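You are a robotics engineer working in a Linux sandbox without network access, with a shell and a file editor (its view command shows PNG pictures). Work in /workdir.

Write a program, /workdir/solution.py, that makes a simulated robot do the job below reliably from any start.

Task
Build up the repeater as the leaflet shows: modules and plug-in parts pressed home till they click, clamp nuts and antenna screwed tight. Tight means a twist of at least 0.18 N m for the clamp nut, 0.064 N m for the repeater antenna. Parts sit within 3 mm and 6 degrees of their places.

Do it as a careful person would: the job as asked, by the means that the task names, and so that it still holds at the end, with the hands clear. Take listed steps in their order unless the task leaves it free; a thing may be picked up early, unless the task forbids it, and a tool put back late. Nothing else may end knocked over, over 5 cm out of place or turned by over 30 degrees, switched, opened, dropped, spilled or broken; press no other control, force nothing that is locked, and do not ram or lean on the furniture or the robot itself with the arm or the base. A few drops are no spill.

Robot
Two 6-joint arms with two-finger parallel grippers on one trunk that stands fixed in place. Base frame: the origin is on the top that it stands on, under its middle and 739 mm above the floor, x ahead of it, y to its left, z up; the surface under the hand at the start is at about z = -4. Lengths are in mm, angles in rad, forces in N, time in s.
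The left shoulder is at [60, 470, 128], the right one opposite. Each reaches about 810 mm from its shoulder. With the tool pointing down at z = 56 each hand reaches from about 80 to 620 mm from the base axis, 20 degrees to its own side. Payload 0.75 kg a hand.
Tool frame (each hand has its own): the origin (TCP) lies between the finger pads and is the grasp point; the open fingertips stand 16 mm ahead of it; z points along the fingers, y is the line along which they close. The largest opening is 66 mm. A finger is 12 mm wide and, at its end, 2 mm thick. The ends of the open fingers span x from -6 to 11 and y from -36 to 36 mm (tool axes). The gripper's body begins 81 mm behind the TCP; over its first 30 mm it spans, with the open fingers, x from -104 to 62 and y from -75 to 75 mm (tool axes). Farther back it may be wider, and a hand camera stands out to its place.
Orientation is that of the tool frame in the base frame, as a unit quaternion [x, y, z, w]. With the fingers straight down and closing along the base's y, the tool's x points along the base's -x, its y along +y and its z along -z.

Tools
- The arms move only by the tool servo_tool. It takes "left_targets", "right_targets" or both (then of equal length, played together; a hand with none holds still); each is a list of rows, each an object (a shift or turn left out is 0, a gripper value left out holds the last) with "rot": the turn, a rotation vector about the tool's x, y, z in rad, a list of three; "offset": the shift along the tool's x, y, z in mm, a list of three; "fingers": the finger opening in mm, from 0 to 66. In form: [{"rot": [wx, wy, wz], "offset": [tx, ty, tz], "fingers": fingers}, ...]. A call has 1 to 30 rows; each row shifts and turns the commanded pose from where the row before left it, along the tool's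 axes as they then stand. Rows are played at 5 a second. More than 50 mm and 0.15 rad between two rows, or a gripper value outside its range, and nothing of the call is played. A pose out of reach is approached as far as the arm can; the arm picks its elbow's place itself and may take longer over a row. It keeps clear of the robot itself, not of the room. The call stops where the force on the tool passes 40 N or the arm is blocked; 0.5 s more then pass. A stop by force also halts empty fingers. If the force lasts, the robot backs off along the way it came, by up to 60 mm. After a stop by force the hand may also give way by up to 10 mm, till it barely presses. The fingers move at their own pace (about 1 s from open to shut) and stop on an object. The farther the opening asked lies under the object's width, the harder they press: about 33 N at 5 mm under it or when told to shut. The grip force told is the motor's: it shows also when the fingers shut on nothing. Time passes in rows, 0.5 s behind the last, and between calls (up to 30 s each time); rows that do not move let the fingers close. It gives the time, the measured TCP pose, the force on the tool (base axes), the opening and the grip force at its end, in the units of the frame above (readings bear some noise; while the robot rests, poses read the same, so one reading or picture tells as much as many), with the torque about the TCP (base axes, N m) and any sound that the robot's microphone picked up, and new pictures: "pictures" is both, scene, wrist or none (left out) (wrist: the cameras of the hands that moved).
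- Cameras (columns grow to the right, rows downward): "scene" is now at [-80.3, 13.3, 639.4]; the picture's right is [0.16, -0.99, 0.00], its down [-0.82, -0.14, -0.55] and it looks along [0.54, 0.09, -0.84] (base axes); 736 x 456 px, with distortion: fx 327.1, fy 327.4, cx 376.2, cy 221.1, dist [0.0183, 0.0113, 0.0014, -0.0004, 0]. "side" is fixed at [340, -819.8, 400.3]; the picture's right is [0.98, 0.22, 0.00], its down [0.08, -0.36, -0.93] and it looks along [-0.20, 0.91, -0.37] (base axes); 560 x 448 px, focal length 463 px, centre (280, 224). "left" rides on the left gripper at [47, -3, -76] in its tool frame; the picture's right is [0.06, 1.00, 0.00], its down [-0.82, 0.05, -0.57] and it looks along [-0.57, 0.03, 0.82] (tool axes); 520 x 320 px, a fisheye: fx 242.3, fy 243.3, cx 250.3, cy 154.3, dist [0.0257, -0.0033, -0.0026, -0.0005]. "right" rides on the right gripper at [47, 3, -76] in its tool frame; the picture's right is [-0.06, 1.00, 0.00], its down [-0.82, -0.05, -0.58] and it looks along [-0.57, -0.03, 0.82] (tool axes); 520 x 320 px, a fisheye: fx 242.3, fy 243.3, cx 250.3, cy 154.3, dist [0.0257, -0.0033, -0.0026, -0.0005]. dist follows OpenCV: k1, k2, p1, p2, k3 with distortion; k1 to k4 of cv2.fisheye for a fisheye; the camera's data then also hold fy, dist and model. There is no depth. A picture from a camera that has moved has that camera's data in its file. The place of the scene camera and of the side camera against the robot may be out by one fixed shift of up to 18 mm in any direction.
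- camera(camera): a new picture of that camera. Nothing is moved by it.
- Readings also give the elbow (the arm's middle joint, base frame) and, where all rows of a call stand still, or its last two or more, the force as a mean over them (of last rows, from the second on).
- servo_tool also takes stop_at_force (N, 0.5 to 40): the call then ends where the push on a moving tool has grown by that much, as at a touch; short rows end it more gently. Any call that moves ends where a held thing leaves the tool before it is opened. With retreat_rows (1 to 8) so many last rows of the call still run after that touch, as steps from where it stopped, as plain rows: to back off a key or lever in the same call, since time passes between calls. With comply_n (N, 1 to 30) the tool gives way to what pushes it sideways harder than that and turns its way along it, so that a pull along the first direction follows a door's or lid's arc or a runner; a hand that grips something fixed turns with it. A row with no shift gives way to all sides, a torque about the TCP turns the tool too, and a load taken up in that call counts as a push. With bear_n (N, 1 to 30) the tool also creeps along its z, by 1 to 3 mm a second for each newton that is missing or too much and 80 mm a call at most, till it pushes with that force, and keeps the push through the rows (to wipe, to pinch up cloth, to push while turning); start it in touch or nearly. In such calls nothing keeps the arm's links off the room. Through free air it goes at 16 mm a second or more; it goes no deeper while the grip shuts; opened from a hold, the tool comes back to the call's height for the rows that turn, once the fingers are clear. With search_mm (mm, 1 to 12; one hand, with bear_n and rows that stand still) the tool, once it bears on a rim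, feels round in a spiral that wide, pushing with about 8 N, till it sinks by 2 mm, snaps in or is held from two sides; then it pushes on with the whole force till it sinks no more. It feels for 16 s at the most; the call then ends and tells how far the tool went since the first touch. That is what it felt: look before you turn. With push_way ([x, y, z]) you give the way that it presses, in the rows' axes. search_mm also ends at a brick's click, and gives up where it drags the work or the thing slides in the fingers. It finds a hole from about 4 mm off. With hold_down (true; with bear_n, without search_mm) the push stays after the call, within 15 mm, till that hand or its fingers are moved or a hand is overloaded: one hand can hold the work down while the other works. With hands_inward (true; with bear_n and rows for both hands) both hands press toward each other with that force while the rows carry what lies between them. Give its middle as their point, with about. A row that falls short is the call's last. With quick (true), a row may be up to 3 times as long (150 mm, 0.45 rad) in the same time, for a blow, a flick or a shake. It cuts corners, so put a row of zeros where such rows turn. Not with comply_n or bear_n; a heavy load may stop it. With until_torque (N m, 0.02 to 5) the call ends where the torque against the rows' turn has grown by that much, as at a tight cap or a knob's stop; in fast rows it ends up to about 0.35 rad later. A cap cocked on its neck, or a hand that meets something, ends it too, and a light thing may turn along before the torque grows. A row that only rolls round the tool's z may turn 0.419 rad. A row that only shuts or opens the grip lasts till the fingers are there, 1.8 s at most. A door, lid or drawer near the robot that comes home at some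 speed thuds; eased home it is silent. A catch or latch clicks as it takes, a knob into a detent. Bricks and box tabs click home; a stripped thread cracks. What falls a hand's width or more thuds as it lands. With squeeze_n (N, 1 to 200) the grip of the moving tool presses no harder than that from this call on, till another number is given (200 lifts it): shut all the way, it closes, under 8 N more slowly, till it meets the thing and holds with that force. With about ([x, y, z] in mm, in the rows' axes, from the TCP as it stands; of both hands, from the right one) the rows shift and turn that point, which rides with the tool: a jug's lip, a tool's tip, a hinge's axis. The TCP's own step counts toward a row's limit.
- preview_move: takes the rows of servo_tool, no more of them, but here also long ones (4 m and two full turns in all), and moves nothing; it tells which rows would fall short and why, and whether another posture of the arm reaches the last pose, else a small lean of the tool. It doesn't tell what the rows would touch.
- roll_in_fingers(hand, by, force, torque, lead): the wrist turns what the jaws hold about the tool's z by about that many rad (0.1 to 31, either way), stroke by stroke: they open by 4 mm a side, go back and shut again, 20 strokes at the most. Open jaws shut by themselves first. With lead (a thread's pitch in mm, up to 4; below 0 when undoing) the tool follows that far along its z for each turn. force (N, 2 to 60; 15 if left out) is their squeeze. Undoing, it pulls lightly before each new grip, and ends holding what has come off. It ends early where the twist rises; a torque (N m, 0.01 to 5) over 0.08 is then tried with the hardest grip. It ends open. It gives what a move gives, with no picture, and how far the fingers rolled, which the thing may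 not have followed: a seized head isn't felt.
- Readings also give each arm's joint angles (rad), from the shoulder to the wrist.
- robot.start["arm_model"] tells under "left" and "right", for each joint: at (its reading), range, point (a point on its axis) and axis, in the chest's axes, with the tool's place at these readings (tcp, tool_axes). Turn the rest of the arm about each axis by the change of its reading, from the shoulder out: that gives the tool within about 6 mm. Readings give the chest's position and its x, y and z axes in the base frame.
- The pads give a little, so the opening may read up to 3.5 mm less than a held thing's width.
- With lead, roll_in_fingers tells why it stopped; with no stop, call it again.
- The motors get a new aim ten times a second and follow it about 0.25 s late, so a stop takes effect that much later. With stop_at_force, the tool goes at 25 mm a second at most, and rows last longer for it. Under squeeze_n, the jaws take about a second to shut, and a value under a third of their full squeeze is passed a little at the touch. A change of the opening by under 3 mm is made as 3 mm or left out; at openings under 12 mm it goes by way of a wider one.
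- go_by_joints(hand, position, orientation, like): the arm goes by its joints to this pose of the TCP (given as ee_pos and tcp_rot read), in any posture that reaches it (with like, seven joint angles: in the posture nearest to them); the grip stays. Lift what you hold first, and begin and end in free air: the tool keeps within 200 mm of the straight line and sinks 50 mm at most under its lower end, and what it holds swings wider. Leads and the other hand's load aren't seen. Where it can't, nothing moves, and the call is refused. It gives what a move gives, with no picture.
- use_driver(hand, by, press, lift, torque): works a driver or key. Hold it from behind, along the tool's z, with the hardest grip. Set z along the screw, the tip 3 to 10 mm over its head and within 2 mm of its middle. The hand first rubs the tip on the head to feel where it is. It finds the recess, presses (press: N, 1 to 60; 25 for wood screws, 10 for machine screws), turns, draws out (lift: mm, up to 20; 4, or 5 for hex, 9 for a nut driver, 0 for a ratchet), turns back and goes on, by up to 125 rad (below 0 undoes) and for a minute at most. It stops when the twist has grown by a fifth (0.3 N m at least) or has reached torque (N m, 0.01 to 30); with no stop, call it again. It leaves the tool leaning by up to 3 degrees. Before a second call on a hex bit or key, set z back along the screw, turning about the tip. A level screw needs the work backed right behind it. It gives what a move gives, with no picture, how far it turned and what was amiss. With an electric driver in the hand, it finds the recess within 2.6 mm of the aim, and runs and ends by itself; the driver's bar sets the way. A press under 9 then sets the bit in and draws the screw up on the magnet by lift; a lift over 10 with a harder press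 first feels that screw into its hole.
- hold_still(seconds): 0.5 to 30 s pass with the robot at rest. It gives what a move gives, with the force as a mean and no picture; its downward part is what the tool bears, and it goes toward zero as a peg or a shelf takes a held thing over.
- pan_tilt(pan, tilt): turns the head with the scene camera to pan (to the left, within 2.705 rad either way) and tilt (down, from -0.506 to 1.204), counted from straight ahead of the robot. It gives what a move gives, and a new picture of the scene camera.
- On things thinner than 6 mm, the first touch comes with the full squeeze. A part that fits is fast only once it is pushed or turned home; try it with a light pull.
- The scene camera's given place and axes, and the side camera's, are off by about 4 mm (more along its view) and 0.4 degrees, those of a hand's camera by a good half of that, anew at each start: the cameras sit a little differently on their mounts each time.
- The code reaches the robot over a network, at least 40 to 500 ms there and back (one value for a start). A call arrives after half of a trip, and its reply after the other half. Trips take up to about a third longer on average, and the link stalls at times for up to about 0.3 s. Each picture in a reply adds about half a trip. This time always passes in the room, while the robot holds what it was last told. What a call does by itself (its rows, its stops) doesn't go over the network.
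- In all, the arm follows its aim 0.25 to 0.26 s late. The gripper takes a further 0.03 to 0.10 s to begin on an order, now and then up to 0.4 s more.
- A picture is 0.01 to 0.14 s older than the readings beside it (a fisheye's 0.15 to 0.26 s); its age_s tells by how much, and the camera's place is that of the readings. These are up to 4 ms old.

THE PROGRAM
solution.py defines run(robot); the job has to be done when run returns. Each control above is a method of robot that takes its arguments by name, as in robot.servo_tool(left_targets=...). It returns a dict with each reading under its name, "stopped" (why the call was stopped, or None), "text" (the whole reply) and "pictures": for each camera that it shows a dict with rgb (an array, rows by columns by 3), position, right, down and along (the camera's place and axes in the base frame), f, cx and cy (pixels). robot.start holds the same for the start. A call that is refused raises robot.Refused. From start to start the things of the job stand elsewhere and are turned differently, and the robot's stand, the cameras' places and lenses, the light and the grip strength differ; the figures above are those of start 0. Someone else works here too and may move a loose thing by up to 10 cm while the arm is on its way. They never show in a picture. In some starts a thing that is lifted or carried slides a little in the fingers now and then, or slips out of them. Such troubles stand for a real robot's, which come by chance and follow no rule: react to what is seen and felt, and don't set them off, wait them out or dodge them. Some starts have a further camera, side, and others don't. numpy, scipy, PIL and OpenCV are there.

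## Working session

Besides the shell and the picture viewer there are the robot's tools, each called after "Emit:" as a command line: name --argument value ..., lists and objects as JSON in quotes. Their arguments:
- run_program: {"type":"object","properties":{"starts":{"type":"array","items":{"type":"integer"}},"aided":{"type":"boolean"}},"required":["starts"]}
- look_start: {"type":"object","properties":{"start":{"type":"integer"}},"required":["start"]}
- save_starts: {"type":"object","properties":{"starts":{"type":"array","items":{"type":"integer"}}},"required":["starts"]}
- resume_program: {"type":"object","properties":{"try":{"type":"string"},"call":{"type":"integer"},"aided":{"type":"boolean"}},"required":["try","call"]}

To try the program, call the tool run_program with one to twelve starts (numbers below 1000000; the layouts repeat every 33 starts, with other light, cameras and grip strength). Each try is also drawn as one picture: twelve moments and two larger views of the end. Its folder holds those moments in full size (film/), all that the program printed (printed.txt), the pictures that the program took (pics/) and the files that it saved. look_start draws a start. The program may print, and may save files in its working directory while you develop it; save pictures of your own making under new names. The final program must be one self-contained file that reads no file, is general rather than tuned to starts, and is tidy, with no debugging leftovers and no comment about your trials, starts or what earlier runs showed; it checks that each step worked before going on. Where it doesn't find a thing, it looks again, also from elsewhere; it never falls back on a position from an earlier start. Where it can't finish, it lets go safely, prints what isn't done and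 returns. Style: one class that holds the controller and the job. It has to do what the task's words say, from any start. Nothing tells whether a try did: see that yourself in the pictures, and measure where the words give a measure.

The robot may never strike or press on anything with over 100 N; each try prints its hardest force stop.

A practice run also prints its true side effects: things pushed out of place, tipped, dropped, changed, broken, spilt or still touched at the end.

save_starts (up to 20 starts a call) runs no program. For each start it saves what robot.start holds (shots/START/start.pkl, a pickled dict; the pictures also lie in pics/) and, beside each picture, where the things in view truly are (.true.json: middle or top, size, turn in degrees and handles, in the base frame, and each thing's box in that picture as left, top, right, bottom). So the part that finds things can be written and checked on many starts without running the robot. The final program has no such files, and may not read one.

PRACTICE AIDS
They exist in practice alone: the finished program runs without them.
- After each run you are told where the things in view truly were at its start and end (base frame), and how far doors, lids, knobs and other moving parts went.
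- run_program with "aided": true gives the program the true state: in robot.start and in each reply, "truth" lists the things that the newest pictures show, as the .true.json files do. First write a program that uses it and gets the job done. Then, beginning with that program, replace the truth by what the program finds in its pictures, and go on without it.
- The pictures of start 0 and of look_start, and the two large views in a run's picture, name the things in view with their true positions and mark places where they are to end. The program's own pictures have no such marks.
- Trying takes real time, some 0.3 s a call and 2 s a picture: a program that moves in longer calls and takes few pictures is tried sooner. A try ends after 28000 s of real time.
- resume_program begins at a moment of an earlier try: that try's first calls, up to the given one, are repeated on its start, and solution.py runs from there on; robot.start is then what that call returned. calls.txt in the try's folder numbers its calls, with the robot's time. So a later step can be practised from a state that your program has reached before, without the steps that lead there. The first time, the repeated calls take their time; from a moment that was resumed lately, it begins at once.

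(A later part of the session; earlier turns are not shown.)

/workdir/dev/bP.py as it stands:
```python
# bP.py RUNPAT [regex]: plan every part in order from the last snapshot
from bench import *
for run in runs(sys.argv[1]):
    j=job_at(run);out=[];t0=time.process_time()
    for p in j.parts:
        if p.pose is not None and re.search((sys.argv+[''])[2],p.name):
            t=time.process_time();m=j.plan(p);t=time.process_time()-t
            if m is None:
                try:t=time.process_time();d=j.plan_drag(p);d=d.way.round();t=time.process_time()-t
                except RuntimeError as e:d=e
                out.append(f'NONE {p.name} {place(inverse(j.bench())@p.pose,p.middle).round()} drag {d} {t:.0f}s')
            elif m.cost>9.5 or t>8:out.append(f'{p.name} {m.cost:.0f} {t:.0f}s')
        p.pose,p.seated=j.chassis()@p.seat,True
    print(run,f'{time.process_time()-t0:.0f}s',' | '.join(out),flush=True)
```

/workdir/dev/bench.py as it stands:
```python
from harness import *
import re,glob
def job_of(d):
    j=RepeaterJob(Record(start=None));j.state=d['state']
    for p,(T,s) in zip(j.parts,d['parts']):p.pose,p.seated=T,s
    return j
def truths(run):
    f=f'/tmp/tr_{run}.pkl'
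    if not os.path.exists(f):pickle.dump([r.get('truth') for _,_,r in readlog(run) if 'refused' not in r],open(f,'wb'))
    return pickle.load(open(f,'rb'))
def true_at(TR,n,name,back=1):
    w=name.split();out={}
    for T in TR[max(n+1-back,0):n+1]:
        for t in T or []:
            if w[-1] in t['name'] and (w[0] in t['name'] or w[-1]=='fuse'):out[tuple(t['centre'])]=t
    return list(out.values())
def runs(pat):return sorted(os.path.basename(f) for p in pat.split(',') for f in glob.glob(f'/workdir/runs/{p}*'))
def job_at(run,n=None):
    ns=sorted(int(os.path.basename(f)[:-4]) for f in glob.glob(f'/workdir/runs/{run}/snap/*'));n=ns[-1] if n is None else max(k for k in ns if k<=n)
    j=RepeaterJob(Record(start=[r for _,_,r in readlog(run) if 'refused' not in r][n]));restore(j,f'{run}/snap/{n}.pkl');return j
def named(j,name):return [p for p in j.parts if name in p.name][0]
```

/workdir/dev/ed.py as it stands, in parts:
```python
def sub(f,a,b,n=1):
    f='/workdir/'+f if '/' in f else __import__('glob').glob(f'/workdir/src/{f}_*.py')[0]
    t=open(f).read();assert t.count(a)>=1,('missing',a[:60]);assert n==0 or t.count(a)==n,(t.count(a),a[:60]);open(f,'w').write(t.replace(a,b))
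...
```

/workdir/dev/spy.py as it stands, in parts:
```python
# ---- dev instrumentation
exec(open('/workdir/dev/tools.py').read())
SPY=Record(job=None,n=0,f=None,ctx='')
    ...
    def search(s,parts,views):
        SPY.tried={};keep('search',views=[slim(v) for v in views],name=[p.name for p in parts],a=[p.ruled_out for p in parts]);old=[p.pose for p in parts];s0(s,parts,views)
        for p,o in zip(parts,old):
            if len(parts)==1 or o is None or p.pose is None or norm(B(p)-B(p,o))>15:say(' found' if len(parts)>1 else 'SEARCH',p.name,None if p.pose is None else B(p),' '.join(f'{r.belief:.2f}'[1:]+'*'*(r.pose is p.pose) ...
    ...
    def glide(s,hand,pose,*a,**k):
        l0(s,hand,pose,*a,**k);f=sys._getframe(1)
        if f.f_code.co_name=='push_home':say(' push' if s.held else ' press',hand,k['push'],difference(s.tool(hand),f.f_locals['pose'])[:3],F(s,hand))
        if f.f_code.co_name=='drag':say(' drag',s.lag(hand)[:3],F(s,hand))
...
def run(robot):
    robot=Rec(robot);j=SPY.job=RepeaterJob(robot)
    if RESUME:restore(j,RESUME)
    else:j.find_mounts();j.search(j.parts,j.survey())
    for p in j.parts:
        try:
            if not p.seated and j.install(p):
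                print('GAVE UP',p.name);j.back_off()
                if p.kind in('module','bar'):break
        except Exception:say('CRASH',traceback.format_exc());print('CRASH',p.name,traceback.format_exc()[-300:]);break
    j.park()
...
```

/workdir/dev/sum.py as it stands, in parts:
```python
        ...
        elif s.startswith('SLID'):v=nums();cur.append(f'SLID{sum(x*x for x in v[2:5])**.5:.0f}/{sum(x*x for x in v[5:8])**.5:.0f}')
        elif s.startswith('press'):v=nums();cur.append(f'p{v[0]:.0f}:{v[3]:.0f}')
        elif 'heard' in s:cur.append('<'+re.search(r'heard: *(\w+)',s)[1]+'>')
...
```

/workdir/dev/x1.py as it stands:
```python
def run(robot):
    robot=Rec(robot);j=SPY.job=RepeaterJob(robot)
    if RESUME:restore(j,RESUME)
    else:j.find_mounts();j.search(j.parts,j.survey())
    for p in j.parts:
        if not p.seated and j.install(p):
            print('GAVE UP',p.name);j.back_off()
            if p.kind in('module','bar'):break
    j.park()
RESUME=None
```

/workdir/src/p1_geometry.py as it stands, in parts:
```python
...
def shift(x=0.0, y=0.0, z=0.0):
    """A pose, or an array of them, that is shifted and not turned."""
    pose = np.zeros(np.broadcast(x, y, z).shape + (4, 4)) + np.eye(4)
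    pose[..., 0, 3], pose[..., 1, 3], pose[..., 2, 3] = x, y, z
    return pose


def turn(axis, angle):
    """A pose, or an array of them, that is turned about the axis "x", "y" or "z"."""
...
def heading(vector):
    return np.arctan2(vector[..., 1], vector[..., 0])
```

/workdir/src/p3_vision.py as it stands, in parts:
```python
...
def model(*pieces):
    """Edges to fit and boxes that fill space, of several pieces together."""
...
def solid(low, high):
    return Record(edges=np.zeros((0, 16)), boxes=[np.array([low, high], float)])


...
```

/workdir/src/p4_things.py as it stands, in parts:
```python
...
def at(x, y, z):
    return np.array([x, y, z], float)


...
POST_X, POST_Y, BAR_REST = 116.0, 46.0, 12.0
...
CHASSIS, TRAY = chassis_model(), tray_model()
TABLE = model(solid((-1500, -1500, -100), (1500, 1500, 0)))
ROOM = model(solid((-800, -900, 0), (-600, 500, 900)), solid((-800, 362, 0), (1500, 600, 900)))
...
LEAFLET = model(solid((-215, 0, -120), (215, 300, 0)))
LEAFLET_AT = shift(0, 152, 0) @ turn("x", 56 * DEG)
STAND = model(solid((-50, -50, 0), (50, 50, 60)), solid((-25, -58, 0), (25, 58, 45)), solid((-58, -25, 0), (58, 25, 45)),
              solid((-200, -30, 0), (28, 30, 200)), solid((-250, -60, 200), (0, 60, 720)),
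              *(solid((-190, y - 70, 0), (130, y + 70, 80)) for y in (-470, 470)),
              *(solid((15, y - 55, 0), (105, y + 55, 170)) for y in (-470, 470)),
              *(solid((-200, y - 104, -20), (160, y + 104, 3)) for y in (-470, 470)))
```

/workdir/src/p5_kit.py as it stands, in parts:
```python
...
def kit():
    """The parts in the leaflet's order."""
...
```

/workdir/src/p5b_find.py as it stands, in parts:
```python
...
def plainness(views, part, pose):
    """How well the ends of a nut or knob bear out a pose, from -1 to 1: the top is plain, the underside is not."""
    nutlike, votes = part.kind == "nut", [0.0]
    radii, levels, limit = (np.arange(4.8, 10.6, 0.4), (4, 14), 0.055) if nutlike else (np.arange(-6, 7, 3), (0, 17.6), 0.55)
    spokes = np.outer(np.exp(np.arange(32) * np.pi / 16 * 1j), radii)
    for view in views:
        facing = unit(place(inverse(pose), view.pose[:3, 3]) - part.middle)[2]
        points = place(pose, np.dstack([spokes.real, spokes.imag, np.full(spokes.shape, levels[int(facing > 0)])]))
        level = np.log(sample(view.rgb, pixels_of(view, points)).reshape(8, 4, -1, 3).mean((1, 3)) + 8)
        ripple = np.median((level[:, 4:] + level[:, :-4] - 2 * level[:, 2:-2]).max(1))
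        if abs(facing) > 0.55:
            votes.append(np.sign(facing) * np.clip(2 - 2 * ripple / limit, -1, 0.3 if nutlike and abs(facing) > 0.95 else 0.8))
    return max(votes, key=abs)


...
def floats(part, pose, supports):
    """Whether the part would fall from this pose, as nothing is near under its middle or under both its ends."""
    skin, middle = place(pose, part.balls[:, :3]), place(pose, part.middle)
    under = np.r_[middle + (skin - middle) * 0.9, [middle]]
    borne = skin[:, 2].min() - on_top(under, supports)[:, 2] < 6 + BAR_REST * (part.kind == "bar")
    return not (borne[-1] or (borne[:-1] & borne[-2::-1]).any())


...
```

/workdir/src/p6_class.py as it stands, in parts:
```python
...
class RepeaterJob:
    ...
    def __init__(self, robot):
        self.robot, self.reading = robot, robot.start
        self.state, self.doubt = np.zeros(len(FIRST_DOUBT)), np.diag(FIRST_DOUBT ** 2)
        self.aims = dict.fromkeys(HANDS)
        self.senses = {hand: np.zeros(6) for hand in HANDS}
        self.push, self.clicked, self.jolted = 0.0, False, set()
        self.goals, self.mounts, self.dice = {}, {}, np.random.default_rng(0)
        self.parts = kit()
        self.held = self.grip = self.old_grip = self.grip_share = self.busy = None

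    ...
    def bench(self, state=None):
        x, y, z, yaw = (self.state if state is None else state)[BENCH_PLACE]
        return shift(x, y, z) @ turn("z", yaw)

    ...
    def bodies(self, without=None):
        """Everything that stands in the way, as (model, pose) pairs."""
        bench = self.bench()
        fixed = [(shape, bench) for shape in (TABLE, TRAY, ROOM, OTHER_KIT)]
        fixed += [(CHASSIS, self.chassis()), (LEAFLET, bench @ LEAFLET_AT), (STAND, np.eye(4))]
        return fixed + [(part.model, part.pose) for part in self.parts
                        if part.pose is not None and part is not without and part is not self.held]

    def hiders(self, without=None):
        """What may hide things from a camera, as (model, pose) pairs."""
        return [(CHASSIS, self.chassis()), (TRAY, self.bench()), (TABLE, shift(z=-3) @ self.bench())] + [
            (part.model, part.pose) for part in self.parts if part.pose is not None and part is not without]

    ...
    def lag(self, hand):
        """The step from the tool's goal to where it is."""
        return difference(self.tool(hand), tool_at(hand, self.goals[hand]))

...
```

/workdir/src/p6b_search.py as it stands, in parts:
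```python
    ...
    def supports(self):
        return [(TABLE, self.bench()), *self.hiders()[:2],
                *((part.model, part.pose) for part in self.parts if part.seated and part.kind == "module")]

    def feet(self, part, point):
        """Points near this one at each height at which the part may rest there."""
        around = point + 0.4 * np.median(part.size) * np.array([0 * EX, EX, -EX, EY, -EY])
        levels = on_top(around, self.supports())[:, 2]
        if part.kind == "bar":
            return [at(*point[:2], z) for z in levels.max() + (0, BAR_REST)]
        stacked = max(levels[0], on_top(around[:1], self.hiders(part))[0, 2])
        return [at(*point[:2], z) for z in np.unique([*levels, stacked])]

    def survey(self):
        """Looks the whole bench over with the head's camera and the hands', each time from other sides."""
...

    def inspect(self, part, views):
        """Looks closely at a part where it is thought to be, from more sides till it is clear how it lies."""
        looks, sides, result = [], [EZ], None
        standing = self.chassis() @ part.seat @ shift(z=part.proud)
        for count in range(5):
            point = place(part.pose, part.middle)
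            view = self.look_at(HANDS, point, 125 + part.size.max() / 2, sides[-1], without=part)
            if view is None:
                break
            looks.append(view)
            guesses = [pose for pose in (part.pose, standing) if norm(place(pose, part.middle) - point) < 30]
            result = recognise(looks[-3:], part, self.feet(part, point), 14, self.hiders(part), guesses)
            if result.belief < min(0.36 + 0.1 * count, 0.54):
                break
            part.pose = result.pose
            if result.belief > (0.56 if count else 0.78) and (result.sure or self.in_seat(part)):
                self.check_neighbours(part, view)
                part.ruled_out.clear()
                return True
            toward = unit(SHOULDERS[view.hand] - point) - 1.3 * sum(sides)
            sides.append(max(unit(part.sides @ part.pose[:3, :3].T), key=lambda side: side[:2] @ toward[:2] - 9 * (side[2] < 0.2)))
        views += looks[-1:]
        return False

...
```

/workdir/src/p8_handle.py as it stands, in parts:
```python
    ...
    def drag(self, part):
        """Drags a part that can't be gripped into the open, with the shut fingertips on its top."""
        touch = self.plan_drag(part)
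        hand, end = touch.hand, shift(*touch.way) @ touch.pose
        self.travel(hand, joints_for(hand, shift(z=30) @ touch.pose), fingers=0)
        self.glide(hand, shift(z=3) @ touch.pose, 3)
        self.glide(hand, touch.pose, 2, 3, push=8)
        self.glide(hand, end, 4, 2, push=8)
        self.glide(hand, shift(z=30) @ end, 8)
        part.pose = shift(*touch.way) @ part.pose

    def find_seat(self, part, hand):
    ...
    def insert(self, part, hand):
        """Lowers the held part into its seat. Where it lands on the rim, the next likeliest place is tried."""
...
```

View /workdir/v/a.png

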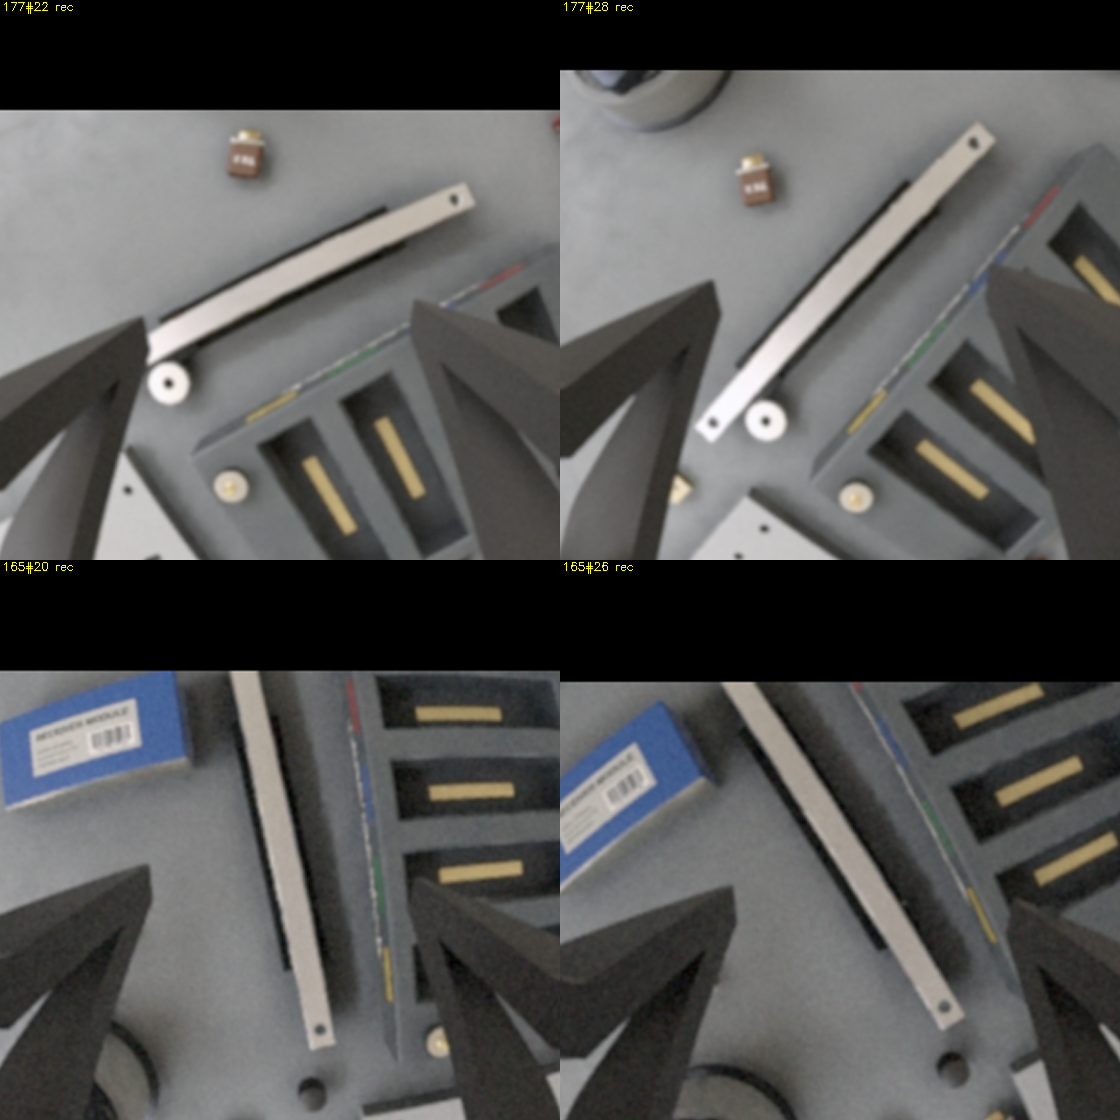

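```bash
cd /workdir
python - <<'EOF'
import sys;sys.path.insert(0,'/workdir/dev')
from ed import *
sub('p5b','(4, 14), 0.055) if nutlike else (np.arange(-6, 7, 3), (0, 17.6), 0.55)','(4, 14), 0.05) if nutlike else (np.arange(-6, 7, 3), (0, 17.6), 0.65)')
sub('p4','TABLE = model(','BAR_PAD = model(solid((-88, -16, -BAR_REST), (88, 16, -1)))\nTABLE = model(')
sub('p5b','[:, 2] < 6 + BAR_REST * (part.kind == "bar")','[:, 2] < 6 + BAR_REST * (part.kind == "bar")')
sub('p6','''(LEAFLET, bench @ LEAFLET_AT), (STAND, np.eye(4))]''','''(LEAFLET, bench @ LEAFLET_AT), (STAND, np.eye(4)), *self.pads]''')
sub('p6','''(TABLE, shift(z=-3) @ self.bench())] + [''','''(TABLE, shift(z=-3) @ self.bench()),
                *((shape, shift(z=-3) @ pose) for shape, pose in self.pads)] + [''')
sub('p6','''        self.parts = kit()
''','''        self.parts, self.pads = kit(), []
''')
sub('p6b','''*self.hiders()[:2],''','''*self.hiders()[:2], *self.pads,''')
sub('p6b','''            return [at(*point[:2], z) for z in levels.max() + (0, BAR_REST)]
''','''            return [at(*point[:2], z) for z in np.unique([levels.max(), *self.bench()[2, 3] + (0, BAR_REST)])]
''')
sub('p6b','''    def inspect(self''','''    def take_stock(self):
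        """Finds the bench, the parts and the pad that the clamp bar lies on."""
        self.search(self.parts, self.survey())
        for part in self.parts:
            if part.kind == "bar" and part.pose is not None:
                pose = shift(*part.pose[:2, 3], self.bench()[2, 3] + BAR_REST) @ turn("z", heading(part.pose[:2, 0]))
                self.pads = [(BAR_PAD, pose)]

    def inspect(self''')
sub('p8','''        self.glide(hand, touch.pose, 2, 3, push=8)
        self.glide(hand, end, 4, 2, push=8)
        self.glide(hand, shift(z=30) @ end, 8)
        part.pose = shift(*touch.way) @ part.pose
''','''        self.glide(hand, touch.pose, 2, 3, push=push)
        self.glide(hand, end, 4, 2, push=push)
        part.pose = shift(*(touch.way + self.lag(hand)[:3])[:2]) @ part.pose
        self.glide(hand, shift(z=30) @ end, 8)
''')
sub('p8','''        hand, end = touch.hand, shift(*touch.way) @ touch.pose
''','''        hand, end, push = touch.hand, shift(*touch.way) @ touch.pose, 15 if part.size.max() > 100 else 6
''')
sub('dev/spy.py','j.search(j.parts,j.survey())','j.take_stock()')
sub('dev/sum.py',"""        elif s.startswith('press'):v=nums();cur.append(f'p{v[0]:.0f}:{v[3]:.0f}')""","""        elif s.startswith(('press','push')):v=nums();cur.append(f'{"pH"[s[1]=="u"]}{v[0]:.0f}:{v[3]:.0f}')
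        elif s.startswith(('CALL','NOPLAN','SEARCH')):cur.append(s.split()[s[0]=='C'])
        elif s.startswith('settle'):v=nums();cur.append(f'set{v[2]:.0f}')
        elif s.startswith('inspect'):cur.append(f'i{nums()[0]*100:.0f}')""")
EOF
python dev/build.py dev/spy.py dev/x1.py
```

```text
2041 lines
```

Emit:
run_program --starts '[100,136,137,139,140,142,157,160]' --aided true

```text
start 100: the program ran to its end; ended at 616 s after 191 calls; force stops 0; side effects: none; picture: runs/020_start100/film.png
truly, at the start (base frame, mm): clamp bar middle [186.0, 216.0, 17.0], turned -72.0 degrees; power module middle [382.0, 532.0, 16.0], turned -4.0 degrees; receiver module middle [100.0, 240.0, 16.0], turned -174.0 degrees; control module middle [142.0, 660.0, 16.0], turned 168.0 degrees; transmitter module middle [209.0, 478.0, 16.0], turned -170.0 degrees; orange link plug middle [95.0, -58.0, 6.0], turned 165.0 degrees; white link plug middle [366.0, -245.0, 6.0], turned -155.0 degrees; black link plug middle [429.0, -244.0, 6.0], turned -148.0 degrees; purple channel crystal middle [199.0, 34.0, 5.0], turned 49.0 degrees; teal channel crystal middle [531.0, -47.0, 5.0], turned -37.0 degrees; pink channel crystal middle [449.0, 66.0, 5.0], turned 61.0 degrees; brown channel crystal middle [47.0, 93.0, 5.0], turned -49.0 degrees; blade fuse middle [478.0, -64.0, 4.0], turned 118.0 degrees; blade fuse middle [202.0, -55.0, 4.0], turned -26.0 degrees; plan key middle [284.0, -192.0, 31.0], turned -85.0 degrees; squelch knob middle [528.0, -105.0, 9.0], turned -96.0 degrees
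truly, at the end (base frame, mm): clamp bar middle [186.0, 216.0, 17.0], turned -72.0 degrees; power module middle [312.0, 280.0, 42.0], turned -85.0 degrees; receiver module middle [317.0, 228.0, 42.0], turned -85.0 degrees; control module middle [321.0, 177.0, 47.0], turned -85.0 degrees; transmitter module middle [209.0, 478.0, 16.0], turned -170.0 degrees; orange link plug middle [95.0, -58.0, 6.0], turned 165.0 degrees; white link plug middle [366.0, -245.0, 6.0], turned -155.0 degrees; black link plug middle [429.0, -244.0, 6.0], turned -148.0 degrees; purple channel crystal middle [199.0, 34.0, 5.0], turned 49.0 degrees; teal channel crystal middle [531.0, -47.0, 5.0], turned -37.0 degrees; pink channel crystal middle [449.0, 66.0, 5.0], turned 61.0 degrees; brown channel crystal middle [47.0, 93.0, 5.0], turned -49.0 degrees; blade fuse middle [478.0, -64.0, 4.0], turned 118.0 degrees; blade fuse middle [202.0, -55.0, 4.0], turned -26.0 degrees; plan key middle [284.0, -192.0, 31.0], turned -85.0 degrees; squelch knob middle [528.0, -105.0, 9.0], turned -96.0 degrees
#156 transmitter module out of reach
#164 transmitter module out of reach
#172 transmitter module out of reach
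#179 transmitter module no free way for the arm
#187 transmitter module out of reach
GAVE UP transmitter module

start 136: the program ran to its end; ended at 3382 s after 1081 calls; force stops 1, the hardest at 40 N; side effects: none; picture: runs/020_start136/film.png
truly, at the start (base frame, mm): clamp bar middle [225.0, 92.0, 10.0], turned -92.0 degrees; power module middle [269.0, 552.0, 9.0], turned 141.0 degrees; receiver module middle [93.0, 270.0, 9.0], turned 145.0 degrees; control module middle [420.0, 265.0, 9.0], turned 95.0 degrees; transmitter module middle [437.0, 389.0, 9.0], turned -152.0 degrees; orange link plug middle [574.0, -272.0, -1.0], turned -179.0 degrees; white link plug middle [169.0, -47.0, -1.0], turned 93.0 degrees; black link plug middle [328.0, -91.0, -1.0], turned 163.0 degrees; purple channel crystal middle [489.0, -20.0, -2.0], turned 43.0 degrees; teal channel crystal middle [568.0, -192.0, -2.0], turned -88.0 degrees; pink channel crystal middle [194.0, -126.0, -2.0], turned 107.0 degrees; brown channel crystal middle [190.0, -276.0, -2.0], turned -47.0 degrees; blade fuse middle [141.0, 85.0, -3.0], turned -114.0 degrees; blade fuse middle [166.0, -188.0, -3.0], turned -31.0 degrees; plan key middle [331.0, -323.0, 24.0], turned -86.0 degrees; squelch knob middle [570.0, -339.0, 2.0], turned 73.0 degrees
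truly, at the end (base frame, mm): clamp bar middle [418.0, 74.0, 70.0], turned 94.0 degrees; power module middle [367.0, 148.0, 34.0], turned -86.0 degrees; receiver module middle [371.0, 96.0, 35.0], turned -86.0 degrees; control module middle [375.0, 45.0, 40.0], turned -86.0 degrees; transmitter module middle [378.0, -7.0, 35.0], turned -86.0 degrees; orange link plug middle [321.0, 119.0, 70.0], turned 94.0 degrees; white link plug middle [325.0, 67.0, 70.0], turned 93.0 degrees; black link plug middle [329.0, 15.0, 70.0], turned 94.0 degrees; purple channel crystal middle [355.0, 95.0, 73.0], turned 94.0 degrees; teal channel crystal middle [385.0, 98.0, 73.0], turned 94.0 degrees; pink channel crystal middle [363.0, -8.0, 73.0], turned 94.0 degrees; brown channel crystal middle [392.0, -6.0, 73.0], turned 94.0 degrees; blade fuse middle [351.0, 147.0, 71.0], turned 95.0 degrees; blade fuse middle [381.0, 149.0, 71.0], turned 94.0 degrees; plan key middle [359.0, 44.0, 78.0], turned -87.0 degrees; squelch knob middle [384.0, 19.0, 42.0], turned -86.0 degrees
#317 right clamp nut out of reach
#319 right clamp nut out of reach
#321 right clamp nut out of reach
#323 right clamp nut out of reach
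#325 right clamp nut out of reach
GAVE UP right clamp nut
#342 orange link it is not where it was
#506 front fuse the force on the tool passed its limit at 
#549 teal crystal the fingers can't get at it
#769 squelch knob it does not stand in its seat
#809 squelch knob it is not seen
#838 squelch knob it is not seen
#868 squelch knob it is not seen
#889 squelch knob it is not seen
GAVE UP squelch knob
#979 antenna it does not stand in its seat
#990 antenna it is not seen in the fingers

start 137: the program ran to its end; ended at 2014 s after 793 calls; force stops 1, the hardest at 40 N; side effects: none; picture: runs/020_start137/film.png
truly, at the start (base frame, mm): clamp bar middle [214.0, 54.0, 10.0], turned -77.0 degrees; power module middle [375.0, 366.0, 23.0], turned -100.0 degrees; receiver module middle [170.0, 283.0, 9.0], turned 8.0 degrees; control module middle [395.0, 510.0, 9.0], turned 68.0 degrees; transmitter module middle [326.0, 252.0, 9.0], turned -10.0 degrees; orange link plug middle [600.0, -335.0, -1.0], turned 26.0 degrees; white link plug middle [216.0, -162.0, -1.0], turned -76.0 degrees; black link plug middle [140.0, -4.0, -1.0], turned 39.0 degrees; purple channel crystal middle [159.0, -212.0, -1.0], turned 110.0 degrees; teal channel crystal middle [523.0, -183.0, -1.0], turned -109.0 degrees; pink channel crystal middle [127.0, -332.0, -1.0], turned -27.0 degrees; brown channel crystal middle [295.0, -422.0, -1.0], turned 114.0 degrees; blade fuse middle [432.0, -114.0, -2.0], turned 68.0 degrees; blade fuse middle [471.0, -21.0, -2.0], turned -81.0 degrees; plan key middle [301.0, -349.0, 24.0], turned -87.0 degrees; squelch knob middle [515.0, -285.0, 2.0], turned -50.0 degrees
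truly, at the end (base frame, mm): clamp bar middle [398.0, 46.0, 70.0], turned -87.0 degrees; power module middle [349.0, 121.0, 35.0], turned -87.0 degrees; receiver module middle [351.0, 69.0, 35.0], turned -88.0 degrees; control module middle [353.0, 17.0, 40.0], turned -88.0 degrees; transmitter module middle [356.0, -35.0, 35.0], turned -87.0 degrees; orange link plug middle [302.0, 93.0, 71.0], turned 92.0 degrees; white link plug middle [304.0, 42.0, 71.0], turned 93.0 degrees; black link plug middle [307.0, -10.0, 71.0], turned 93.0 degrees; purple channel crystal middle [335.0, 69.0, 73.0], turned 93.0 degrees; teal channel crystal middle [365.0, 70.0, 73.0], turned 93.0 degrees; pink channel crystal middle [340.0, -35.0, 74.0], turned 92.0 degrees; brown channel crystal middle [370.0, -34.0, 74.0], turned 93.0 degrees; blade fuse middle [363.0, 122.0, 72.0], turned 93.0 degrees; blade fuse middle [333.0, 121.0, 71.0], turned 92.0 degrees; plan key middle [337.0, 17.0, 79.0], turned -87.0 degrees; squelch knob middle [368.0, 18.0, 74.0], turned -151.0 degrees
#650 squelch knob the force on the tool passed its limit at

start 139: the program ran to its end; ended at 2123 s after 938 calls; force stops 1, the hardest at 42 N; side effects: none; picture: runs/020_start139/film.png
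truly, at the start (base frame, mm): clamp bar middle [231.0, 76.0, 12.0], turned -89.0 degrees; power module middle [399.0, 345.0, 11.0], turned 88.0 degrees; receiver module middle [481.0, 118.0, 11.0], turned -176.0 degrees; control module middle [229.0, 511.0, 11.0], turned -136.0 degrees; transmitter module middle [221.0, 355.0, 11.0], turned 116.0 degrees; orange link plug middle [601.0, -219.0, 1.0], turned 177.0 degrees; white link plug middle [234.0, -399.0, 1.0], turned 5.0 degrees; black link plug middle [143.0, 31.0, 1.0], turned 122.0 degrees; purple channel crystal middle [131.0, -34.0, 0.0], turned 73.0 degrees; teal channel crystal middle [168.0, 169.0, 0.0], turned 50.0 degrees; pink channel crystal middle [407.0, -381.0, 0.0], turned 87.0 degrees; brown channel crystal middle [193.0, -66.0, 0.0], turned -170.0 degrees; blade fuse middle [217.0, -121.0, -1.0], turned -159.0 degrees; blade fuse middle [159.0, -188.0, -1.0], turned -136.0 degrees; plan key middle [307.0, -327.0, 26.0], turned -87.0 degrees; squelch knob middle [211.0, -334.0, 4.0], turned 119.0 degrees
truly, at the end (base frame, mm): clamp bar middle [405.0, 68.0, 71.0], turned -88.0 degrees; power module middle [356.0, 143.0, 36.0], turned -88.0 degrees; receiver module middle [358.0, 91.0, 36.0], turned -88.0 degrees; control module middle [361.0, 39.0, 41.0], turned -88.0 degrees; transmitter module middle [363.0, -12.0, 37.0], turned -88.0 degrees; orange link plug middle [309.0, 115.0, 72.0], turned 92.0 degrees; white link plug middle [312.0, 64.0, 72.0], turned 92.0 degrees; black link plug middle [314.0, 12.0, 72.0], turned 92.0 degrees; purple channel crystal middle [343.0, 91.0, 75.0], turned 93.0 degrees; teal channel crystal middle [373.0, 92.0, 74.0], turned 92.0 degrees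; pink channel crystal middle [347.0, -13.0, 75.0], turned 92.0 degrees; brown channel crystal middle [377.0, -12.0, 75.0], turned 93.0 degrees; blade fuse middle [340.0, 143.0, 72.0], turned 92.0 degrees; blade fuse middle [370.0, 144.0, 72.0], turned 92.0 degrees; plan key middle [344.0, 39.0, 80.0], turned -88.0 degrees; squelch knob middle [375.0, 40.0, 76.0], turned 26.0 degrees
#230 transmitter module it does not go in
#607 front fuse it has slid too far in the fingers
#687 brown crystal it has slid too far in the fingers
#815 squelch knob the force on the tool passed its limit at

start 140: the program ran to its end; ended at 2247 s after 946 calls; force stops 0; side effects: none; picture: runs/020_start140/film.png
truly, at the start (base frame, mm): clamp bar middle [220.0, 192.0, 13.0], turned -89.0 degrees; power module middle [405.0, 482.0, 26.0], turned -81.0 degrees; receiver module middle [76.0, 301.0, 12.0], turned 79.0 degrees; control module middle [277.0, 615.0, 12.0], turned -53.0 degrees; transmitter module middle [389.0, 355.0, 12.0], turned 99.0 degrees; orange link plug middle [572.0, -132.0, 2.0], turned 126.0 degrees; white link plug middle [448.0, -324.0, 2.0], turned 179.0 degrees; black link plug middle [109.0, -135.0, 2.0], turned -135.0 degrees; purple channel crystal middle [188.0, -240.0, 2.0], turned 149.0 degrees; teal channel crystal middle [98.0, 50.0, 2.0], turned 1.0 degrees; pink channel crystal middle [212.0, -78.0, 2.0], turned -114.0 degrees; brown channel crystal middle [136.0, -292.0, 2.0], turned -43.0 degrees; blade fuse middle [176.0, 24.0, 1.0], turned 6.0 degrees; blade fuse middle [450.0, 11.0, 1.0], turned 129.0 degrees; plan key middle [295.0, -271.0, 27.0], turned -86.0 degrees; squelch knob middle [238.0, -33.0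, 5.0], turned -174.0 degrees
truly, at the end (base frame, mm): clamp bar middle [387.0, 125.0, 74.0], turned 94.0 degrees; power module middle [335.0, 201.0, 38.0], turned -86.0 degrees; receiver module middle [339.0, 149.0, 38.0], turned -86.0 degrees; control module middle [342.0, 97.0, 43.0], turned -86.0 degrees; transmitter module middle [346.0, 45.0, 38.0], turned -86.0 degrees; orange link plug middle [289.0, 172.0, 74.0], turned 93.0 degrees; white link plug middle [293.0, 120.0, 73.0], turned 93.0 degrees; black link plug middle [296.0, 68.0, 73.0], turned 94.0 degrees; purple channel crystal middle [323.0, 148.0, 76.0], turned 93.0 degrees; teal channel crystal middle [353.0, 150.0, 76.0], turned 93.0 degrees; pink channel crystal middle [330.0, 44.0, 76.0], turned 94.0 degrees; brown channel crystal middle [360.0, 46.0, 76.0], turned 94.0 degrees; blade fuse middle [320.0, 201.0, 74.0], turned -87.0 degrees; blade fuse middle [350.0, 202.0, 74.0], turned 93.0 degrees; plan key middle [326.0, 95.0, 81.0], turned 94.0 degrees; squelch knob middle [356.0, 98.0, 77.0], turned -14.0 degrees
#320 right clamp nut out of reach
#323 right clamp nut out of reach
#325 right clamp nut out of reach
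#327 right clamp nut out of reach
#329 right clamp nut out of reach
GAVE UP right clamp nut
#728 squelch knob it does not go in
#814 squelch knob it does not go in

start 142: the program ran to its end; ended at 3015 s after 983 calls; force stops 0; side effects: none; picture: runs/020_start142/film.png
truly, at the start (base frame, mm): clamp bar middle [208.0, 29.0, 8.0], turned -73.0 degrees; power module middle [210.0, 261.0, 7.0], turned 18.0 degrees; receiver module middle [514.0, 363.0, 7.0], turned 100.0 degrees; control module middle [423.0, 516.0, 7.0], turned 107.0 degrees; transmitter module middle [341.0, 400.0, 7.0], turned -106.0 degrees; orange link plug middle [484.0, -2.0, -3.0], turned -65.0 degrees; white link plug middle [157.0, -147.0, -3.0], turned -80.0 degrees; black link plug middle [346.0, -391.0, -3.0], turned 2.0 degrees; purple channel crystal middle [98.0, -282.0, -3.0], turned -142.0 degrees; teal channel crystal middle [253.0, -236.0, -3.0], turned 3.0 degrees; pink channel crystal middle [598.0, -266.0, -3.0], turned 75.0 degrees; brown channel crystal middle [442.0, -110.0, -3.0], turned 88.0 degrees; blade fuse middle [598.0, -196.0, -4.0], turned -159.0 degrees; blade fuse middle [406.0, -399.0, -4.0], turned -16.0 degrees; plan key middle [306.0, -339.0, 22.0], turned -90.0 degrees; squelch knob middle [549.0, -198.0, 0.0], turned 82.0 degrees
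truly, at the end (base frame, mm): clamp bar middle [421.0, 51.0, 68.0], turned 90.0 degrees; power module middle [376.0, 129.0, 33.0], turned -90.0 degrees; receiver module middle [376.0, 77.0, 33.0], turned -90.0 degrees; control module middle [376.0, 25.0, 38.0], turned -90.0 degrees; transmitter module middle [376.0, -27.0, 33.0], turned -90.0 degrees; orange link plug middle [328.0, 103.0, 68.0], turned -90.0 degrees; white link plug middle [328.0, 51.0, 68.0], turned 89.0 degrees; black link plug middle [328.0, -1.0, 68.0], turned 90.0 degrees; purple channel crystal middle [360.0, 77.0, 71.0], turned 91.0 degrees; teal channel crystal middle [390.0, 77.0, 71.0], turned 90.0 degrees; pink channel crystal middle [360.0, -27.0, 71.0], turned 90.0 degrees; brown channel crystal middle [390.0, -27.0, 71.0], turned 90.0 degrees; blade fuse middle [390.0, 129.0, 69.0], turned 89.0 degrees; blade fuse middle [360.0, 129.0, 69.0], turned 90.0 degrees; plan key middle [360.0, 25.0, 76.0], turned -90.0 degrees; squelch knob middle [197.0, 68.0, 8.0], turned 35.0 degrees
#224 left clamp nut the fingers are blocked
#431 orange link the fingers are blocked
#448 orange link it is not where it was
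#475 orange link it is not seen
#492 orange link it is not seen
#644 front fuse the fingers are blocked
#794 squelch knob out of reach
#843 squelch knob it is not seen
#857 squelch knob it is not seen
#875 squelch knob it is not seen
#894 squelch knob it is not seen
GAVE UP squelch knob

start 157: the program ran to its end; ended at 2449 s after 879 calls; force stops 0; side effects: none; picture: runs/020_start157/film.png
truly, at the start (base frame, mm): clamp bar middle [250.0, 100.0, 9.0], turned -93.0 degrees; power module middle [633.0, 358.0, 8.0], turned 79.0 degrees; receiver module middle [433.0, 283.0, 22.0], turned -81.0 degrees; control module middle [388.0, 418.0, 8.0], turned -167.0 degrees; transmitter module middle [268.0, 301.0, 8.0], turned 103.0 degrees; orange link plug middle [534.0, -235.0, -2.0], turned -162.0 degrees; white link plug middle [93.0, 14.0, -2.0], turned -40.0 degrees; black link plug middle [170.0, 99.0, -2.0], turned 138.0 degrees; purple channel crystal middle [346.0, -95.0, 6.0], turned -7.0 degrees; teal channel crystal middle [346.0, -82.0, -3.0], turned 175.0 degrees; pink channel crystal middle [550.0, -357.0, -3.0], turned -5.0 degrees; brown channel crystal middle [483.0, -51.0, -3.0], turned -9.0 degrees; blade fuse middle [160.0, -47.0, -4.0], turned 148.0 degrees; blade fuse middle [492.0, 22.0, -4.0], turned 17.0 degrees; plan key middle [268.0, -314.0, 23.0], turned -96.0 degrees; squelch knob middle [487.0, -315.0, 1.0], turned -141.0 degrees
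truly, at the end (base frame, mm): clamp bar middle [424.0, 63.0, 68.0], turned 84.0 degrees; power module middle [387.0, 145.0, 34.0], turned -96.0 degrees; receiver module middle [381.0, 93.0, 34.0], turned -96.0 degrees; control module middle [376.0, 41.0, 39.0], turned -96.0 degrees; transmitter module middle [370.0, -11.0, 34.0], turned -96.0 degrees; orange link plug middle [336.0, 124.0, 69.0], turned 84.0 degrees; white link plug middle [331.0, 72.0, 69.0], turned 84.0 degrees; black link plug middle [325.0, 20.0, 69.0], turned 83.0 degrees; purple channel crystal middle [365.0, 95.0, 72.0], turned -96.0 degrees; teal channel crystal middle [395.0, 92.0, 72.0], turned 83.0 degrees; pink channel crystal middle [354.0, -9.0, 72.0], turned 85.0 degrees; brown channel crystal middle [384.0, -12.0, 72.0], turned 84.0 degrees; blade fuse middle [371.0, 146.0, 70.0], turned 84.0 degrees; blade fuse middle [401.0, 144.0, 70.0], turned 85.0 degrees; plan key middle [360.0, 42.0, 77.0], turned 84.0 degrees; squelch knob middle [390.0, 40.0, 73.0], turned 18.0 degrees
#542 teal crystal it is not seen
#577 teal crystal it is not where it was
#612 purple crystal it is not where it was
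#695 purple crystal it does not go in

start 160: the program ran to its end; ended at 2344 s after 888 calls; force stops 0; side effects: none; picture: runs/020_start160/film.png
truly, at the start (base frame, mm): clamp bar middle [203.0, 83.0, 16.0], turned -89.0 degrees; power module middle [360.0, 607.0, 15.0], turned -47.0 degrees; receiver module middle [99.0, 113.0, 15.0], turned 7.0 degrees; control module middle [420.0, 368.0, 15.0], turned -87.0 degrees; transmitter module middle [258.0, 307.0, 15.0], turned 28.0 degrees; orange link plug middle [130.0, -231.0, 5.0], turned 125.0 degrees; white link plug middle [167.0, -326.0, 5.0], turned 128.0 degrees; black link plug middle [456.0, 47.0, 5.0], turned 52.0 degrees; purple channel crystal middle [137.0, -25.0, 4.0], turned 8.0 degrees; teal channel crystal middle [236.0, 96.0, 4.0], turned 23.0 degrees; pink channel crystal middle [217.0, -182.0, 4.0], turned -37.0 degrees; brown channel crystal middle [531.0, -206.0, 4.0], turned -100.0 degrees; blade fuse middle [236.0, -8.0, 3.0], turned 48.0 degrees; blade fuse middle [215.0, -93.0, 3.0], turned -77.0 degrees; plan key middle [272.0, -307.0, 30.0], turned -89.0 degrees; squelch knob middle [319.0, -392.0, 9.0], turned -4.0 degrees
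truly, at the end (base frame, mm): clamp bar middle [383.0, 85.0, 76.0], turned -90.0 degrees; power module middle [337.0, 162.0, 41.0], turned -90.0 degrees; receiver module middle [338.0, 110.0, 41.0], turned -90.0 degrees; control module middle [338.0, 58.0, 46.0], turned -90.0 degrees; transmitter module middle [339.0, 6.0, 41.0], turned -89.0 degrees; orange link plug middle [290.0, 136.0, 76.0], turned 90.0 degrees; white link plug middle [290.0, 83.0, 76.0], turned 90.0 degrees; black link plug middle [290.0, 32.0, 76.0], turned 91.0 degrees; purple channel crystal middle [322.0, 110.0, 79.0], turned 90.0 degrees; teal channel crystal middle [352.0, 110.0, 79.0], turned 90.0 degrees; pink channel crystal middle [323.0, 6.0, 79.0], turned 91.0 degrees; brown channel crystal middle [353.0, 6.0, 79.0], turned 91.0 degrees; blade fuse middle [321.0, 162.0, 77.0], turned 90.0 degrees; blade fuse middle [351.0, 162.0, 77.0], turned 90.0 degrees; plan key middle [322.0, 58.0, 84.0], turned -88.0 degrees; squelch knob middle [352.0, 58.0, 80.0], turned -152.0 degrees
#712 squelch knob it is not seen
#730 squelch knob it is not seen
#755 squelch knob it is not seen
```

```bash
cd /workdir; python dev/sum.py knob $(ls runs | grep ^020) | sed 's/ f[0-9-]*)/)/g' | cut -c1-1100
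```

```text
136#737 squelch knob: i91 Prw20 -22>-22 SLID4/0 SLID1/0 (-0.1,0.9 h7.5) (-0.8,0.4 h7.2) (1.5,-0.2 h7.4) (-0.4,2.9 h2.3) H13:0 H15:0 H20:0 !it does not stand in its seat i32 SEARCH i36 i31 SEARCH i38 i28 survey SEARCH i26 SEARCH i33 SEARCH i45 i32 SEARCH !it is not seen survey SEARCH i37 i32 SEARCH i60 i53 i49 SEARCH i19 SEARCH i29 !it is not seen survey SEARCH i44 i43 SEARCH i45 i42 SEARCH i33 SEARCH i28 !it is not seen survey SEARCH i31 SEARCH i24 SEARCH i32 SEARCH i40 i23 !it is not seen 718s GAVE
137#630 squelch knob: i80 Prw20 8>7 SLID2/1 (1.8,0.7 h5.0) H13:5 H18:5 H23:5 H28:2 ! force on the tool passed its limit at lay_down SLID13/1 i88 Plw20 -30>-30 SLID1/0 (-0.1,1.2 h9.0) (1.3,-0.1 h8.9) (0.7,-0.2 h8.8) (-0.5,0.8 h8.9) (1.8,-1.6 h8.2) (-1.3,2.2 h8.8) (0.9,-2.0 h0.5) H13:0 <snap> H18:-1 178s 
139#752 squelch knob: i90 Prw20 -15>-15 (-0.3,0.5 h7.3) SLID1/0 (0.4,-1.5 h8.3) (-2.6,4.7 h6.6) (-0.9,0.0 h9.1) (-0.9,1.4 h8.6) (-0.4,0.3 h8.8) (0.2,-2.6 h10.2) (-0.4,1.5 h8.6) (-0.6,-2.9 h10.3) (-1.9,2.8 h4.5) H13:4 H18:4 H23:1 ! force on the tool passed its limit at lay_down SLID11/8 i84 Plw20 -0>0 SLID0/3 (-0.5,0.1 h9.2) SLID2/7 (0.6,-2.4 h10.6) SLID0/1 (-0.2,1.3 h1.6) <snap> H13:-1 196s 
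140#644 squelch knob: i88 Plw20 -0>0 set-2 SLID1/7 SLID1/1 (0.8,0.2 h10.4) (1.2,-2.3 h10.4) (1.6,0.2 h10.6) (1.1,-2.6 h9.3) (1.5,0.2 h10.5) (1.7,-2.2 h10.1) (2.0,1.2 h9.3) SLID1/0 (2.2,-1.6 h9.8) (2.6,1.0 h9.7) (2.3,-1.8 h10.3) (2.9,-0.2 h10.8) (2.6,1.9 h9.3) SLID0/1 (3.2,-0.8 h9.7) SLID0/1 (1.5,0.6 h9.5) !it does not go in lay_down i87 Plw20 -23>-22 (-0.5,-0.8 h8.4) (0.1,-0.7 h8.2) (1.0,0.3 h8.2) (0.1,1.3 h8.1) (2.1,-3.9 h8.4) (0.9,-2.1 h8.0) (0.5,-0.2 h8.4) (2.6,1.6 h8.2) (1.9,1.5 h8.2) (0.9,-0.3 h8.1) (2.3,-3.8 h8.2) (2.7,1.2 h8.1) (2.9,-3.8 h8.3) (1.4,-0.3 h8.2) !it does not go in lay_down i87 Plw20 -2>0 SLID1/6 (1.7,-0.3 h9.2) (1.3,-0.4 h10.6) (0.1,1.3 h3.9) H13:4 H18:4 <snap> H23:-3 395s 
142#786 squelch knob: i88 Prw20 -15>-15 set-2 SLID1/11 !out of reach lay_down i52 i53 i43 SEARCH i60 i52 i48 SEARCH i11 survey SEARCH i41 i34 SEARCH i40 i33 SEARCH i38 i31 SEARCH i36 !it is not seen survey SEARCH !it is not seen survey SEARCH i34 SEARCH i33 SEARCH !it is not seen survey SEARCH i39 i33 SEARCH i27 SEARCH !it is not seen 518s GAVE
157#770 squelch knob: i86 Prw20 -15>-15 (0.2,0.0 h7.8) (-1.2,0.7 h1.4) H13:-0 H15:-0 <snap> H20:-1 58s 
160#686 squelch knob: i0 SEARCH i22 SEARCH i33 survey SEARCH i20 SEARCH i34 SEARCH !it is not seen survey SEARCH i48 i35 SEARCH i32 SEARCH !it is not seen survey SEARCH i30 SEARCH i34 SEARCH i35 SEARCH i32 !it is not seen survey SEARCH i82 i80 i76 Prw20 -46>45 (-0.1,1.3 h1.7) H13:-2 H15:-2 H20:-2 <snap> H25:-3 477s 
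```

```bash
cd /workdir/dev && python cr.py 8 170 44+ 020_start140:knob:644:659:pick,grip 020_start140:knob:738:752:grip 020_start137:knob:630:644:pick,grip 020_start139:knob:752:768:grip 020_start142:knob:786:796:pick,grip 020_start136:knob:737:748:pick,grip
```

```text
26
```

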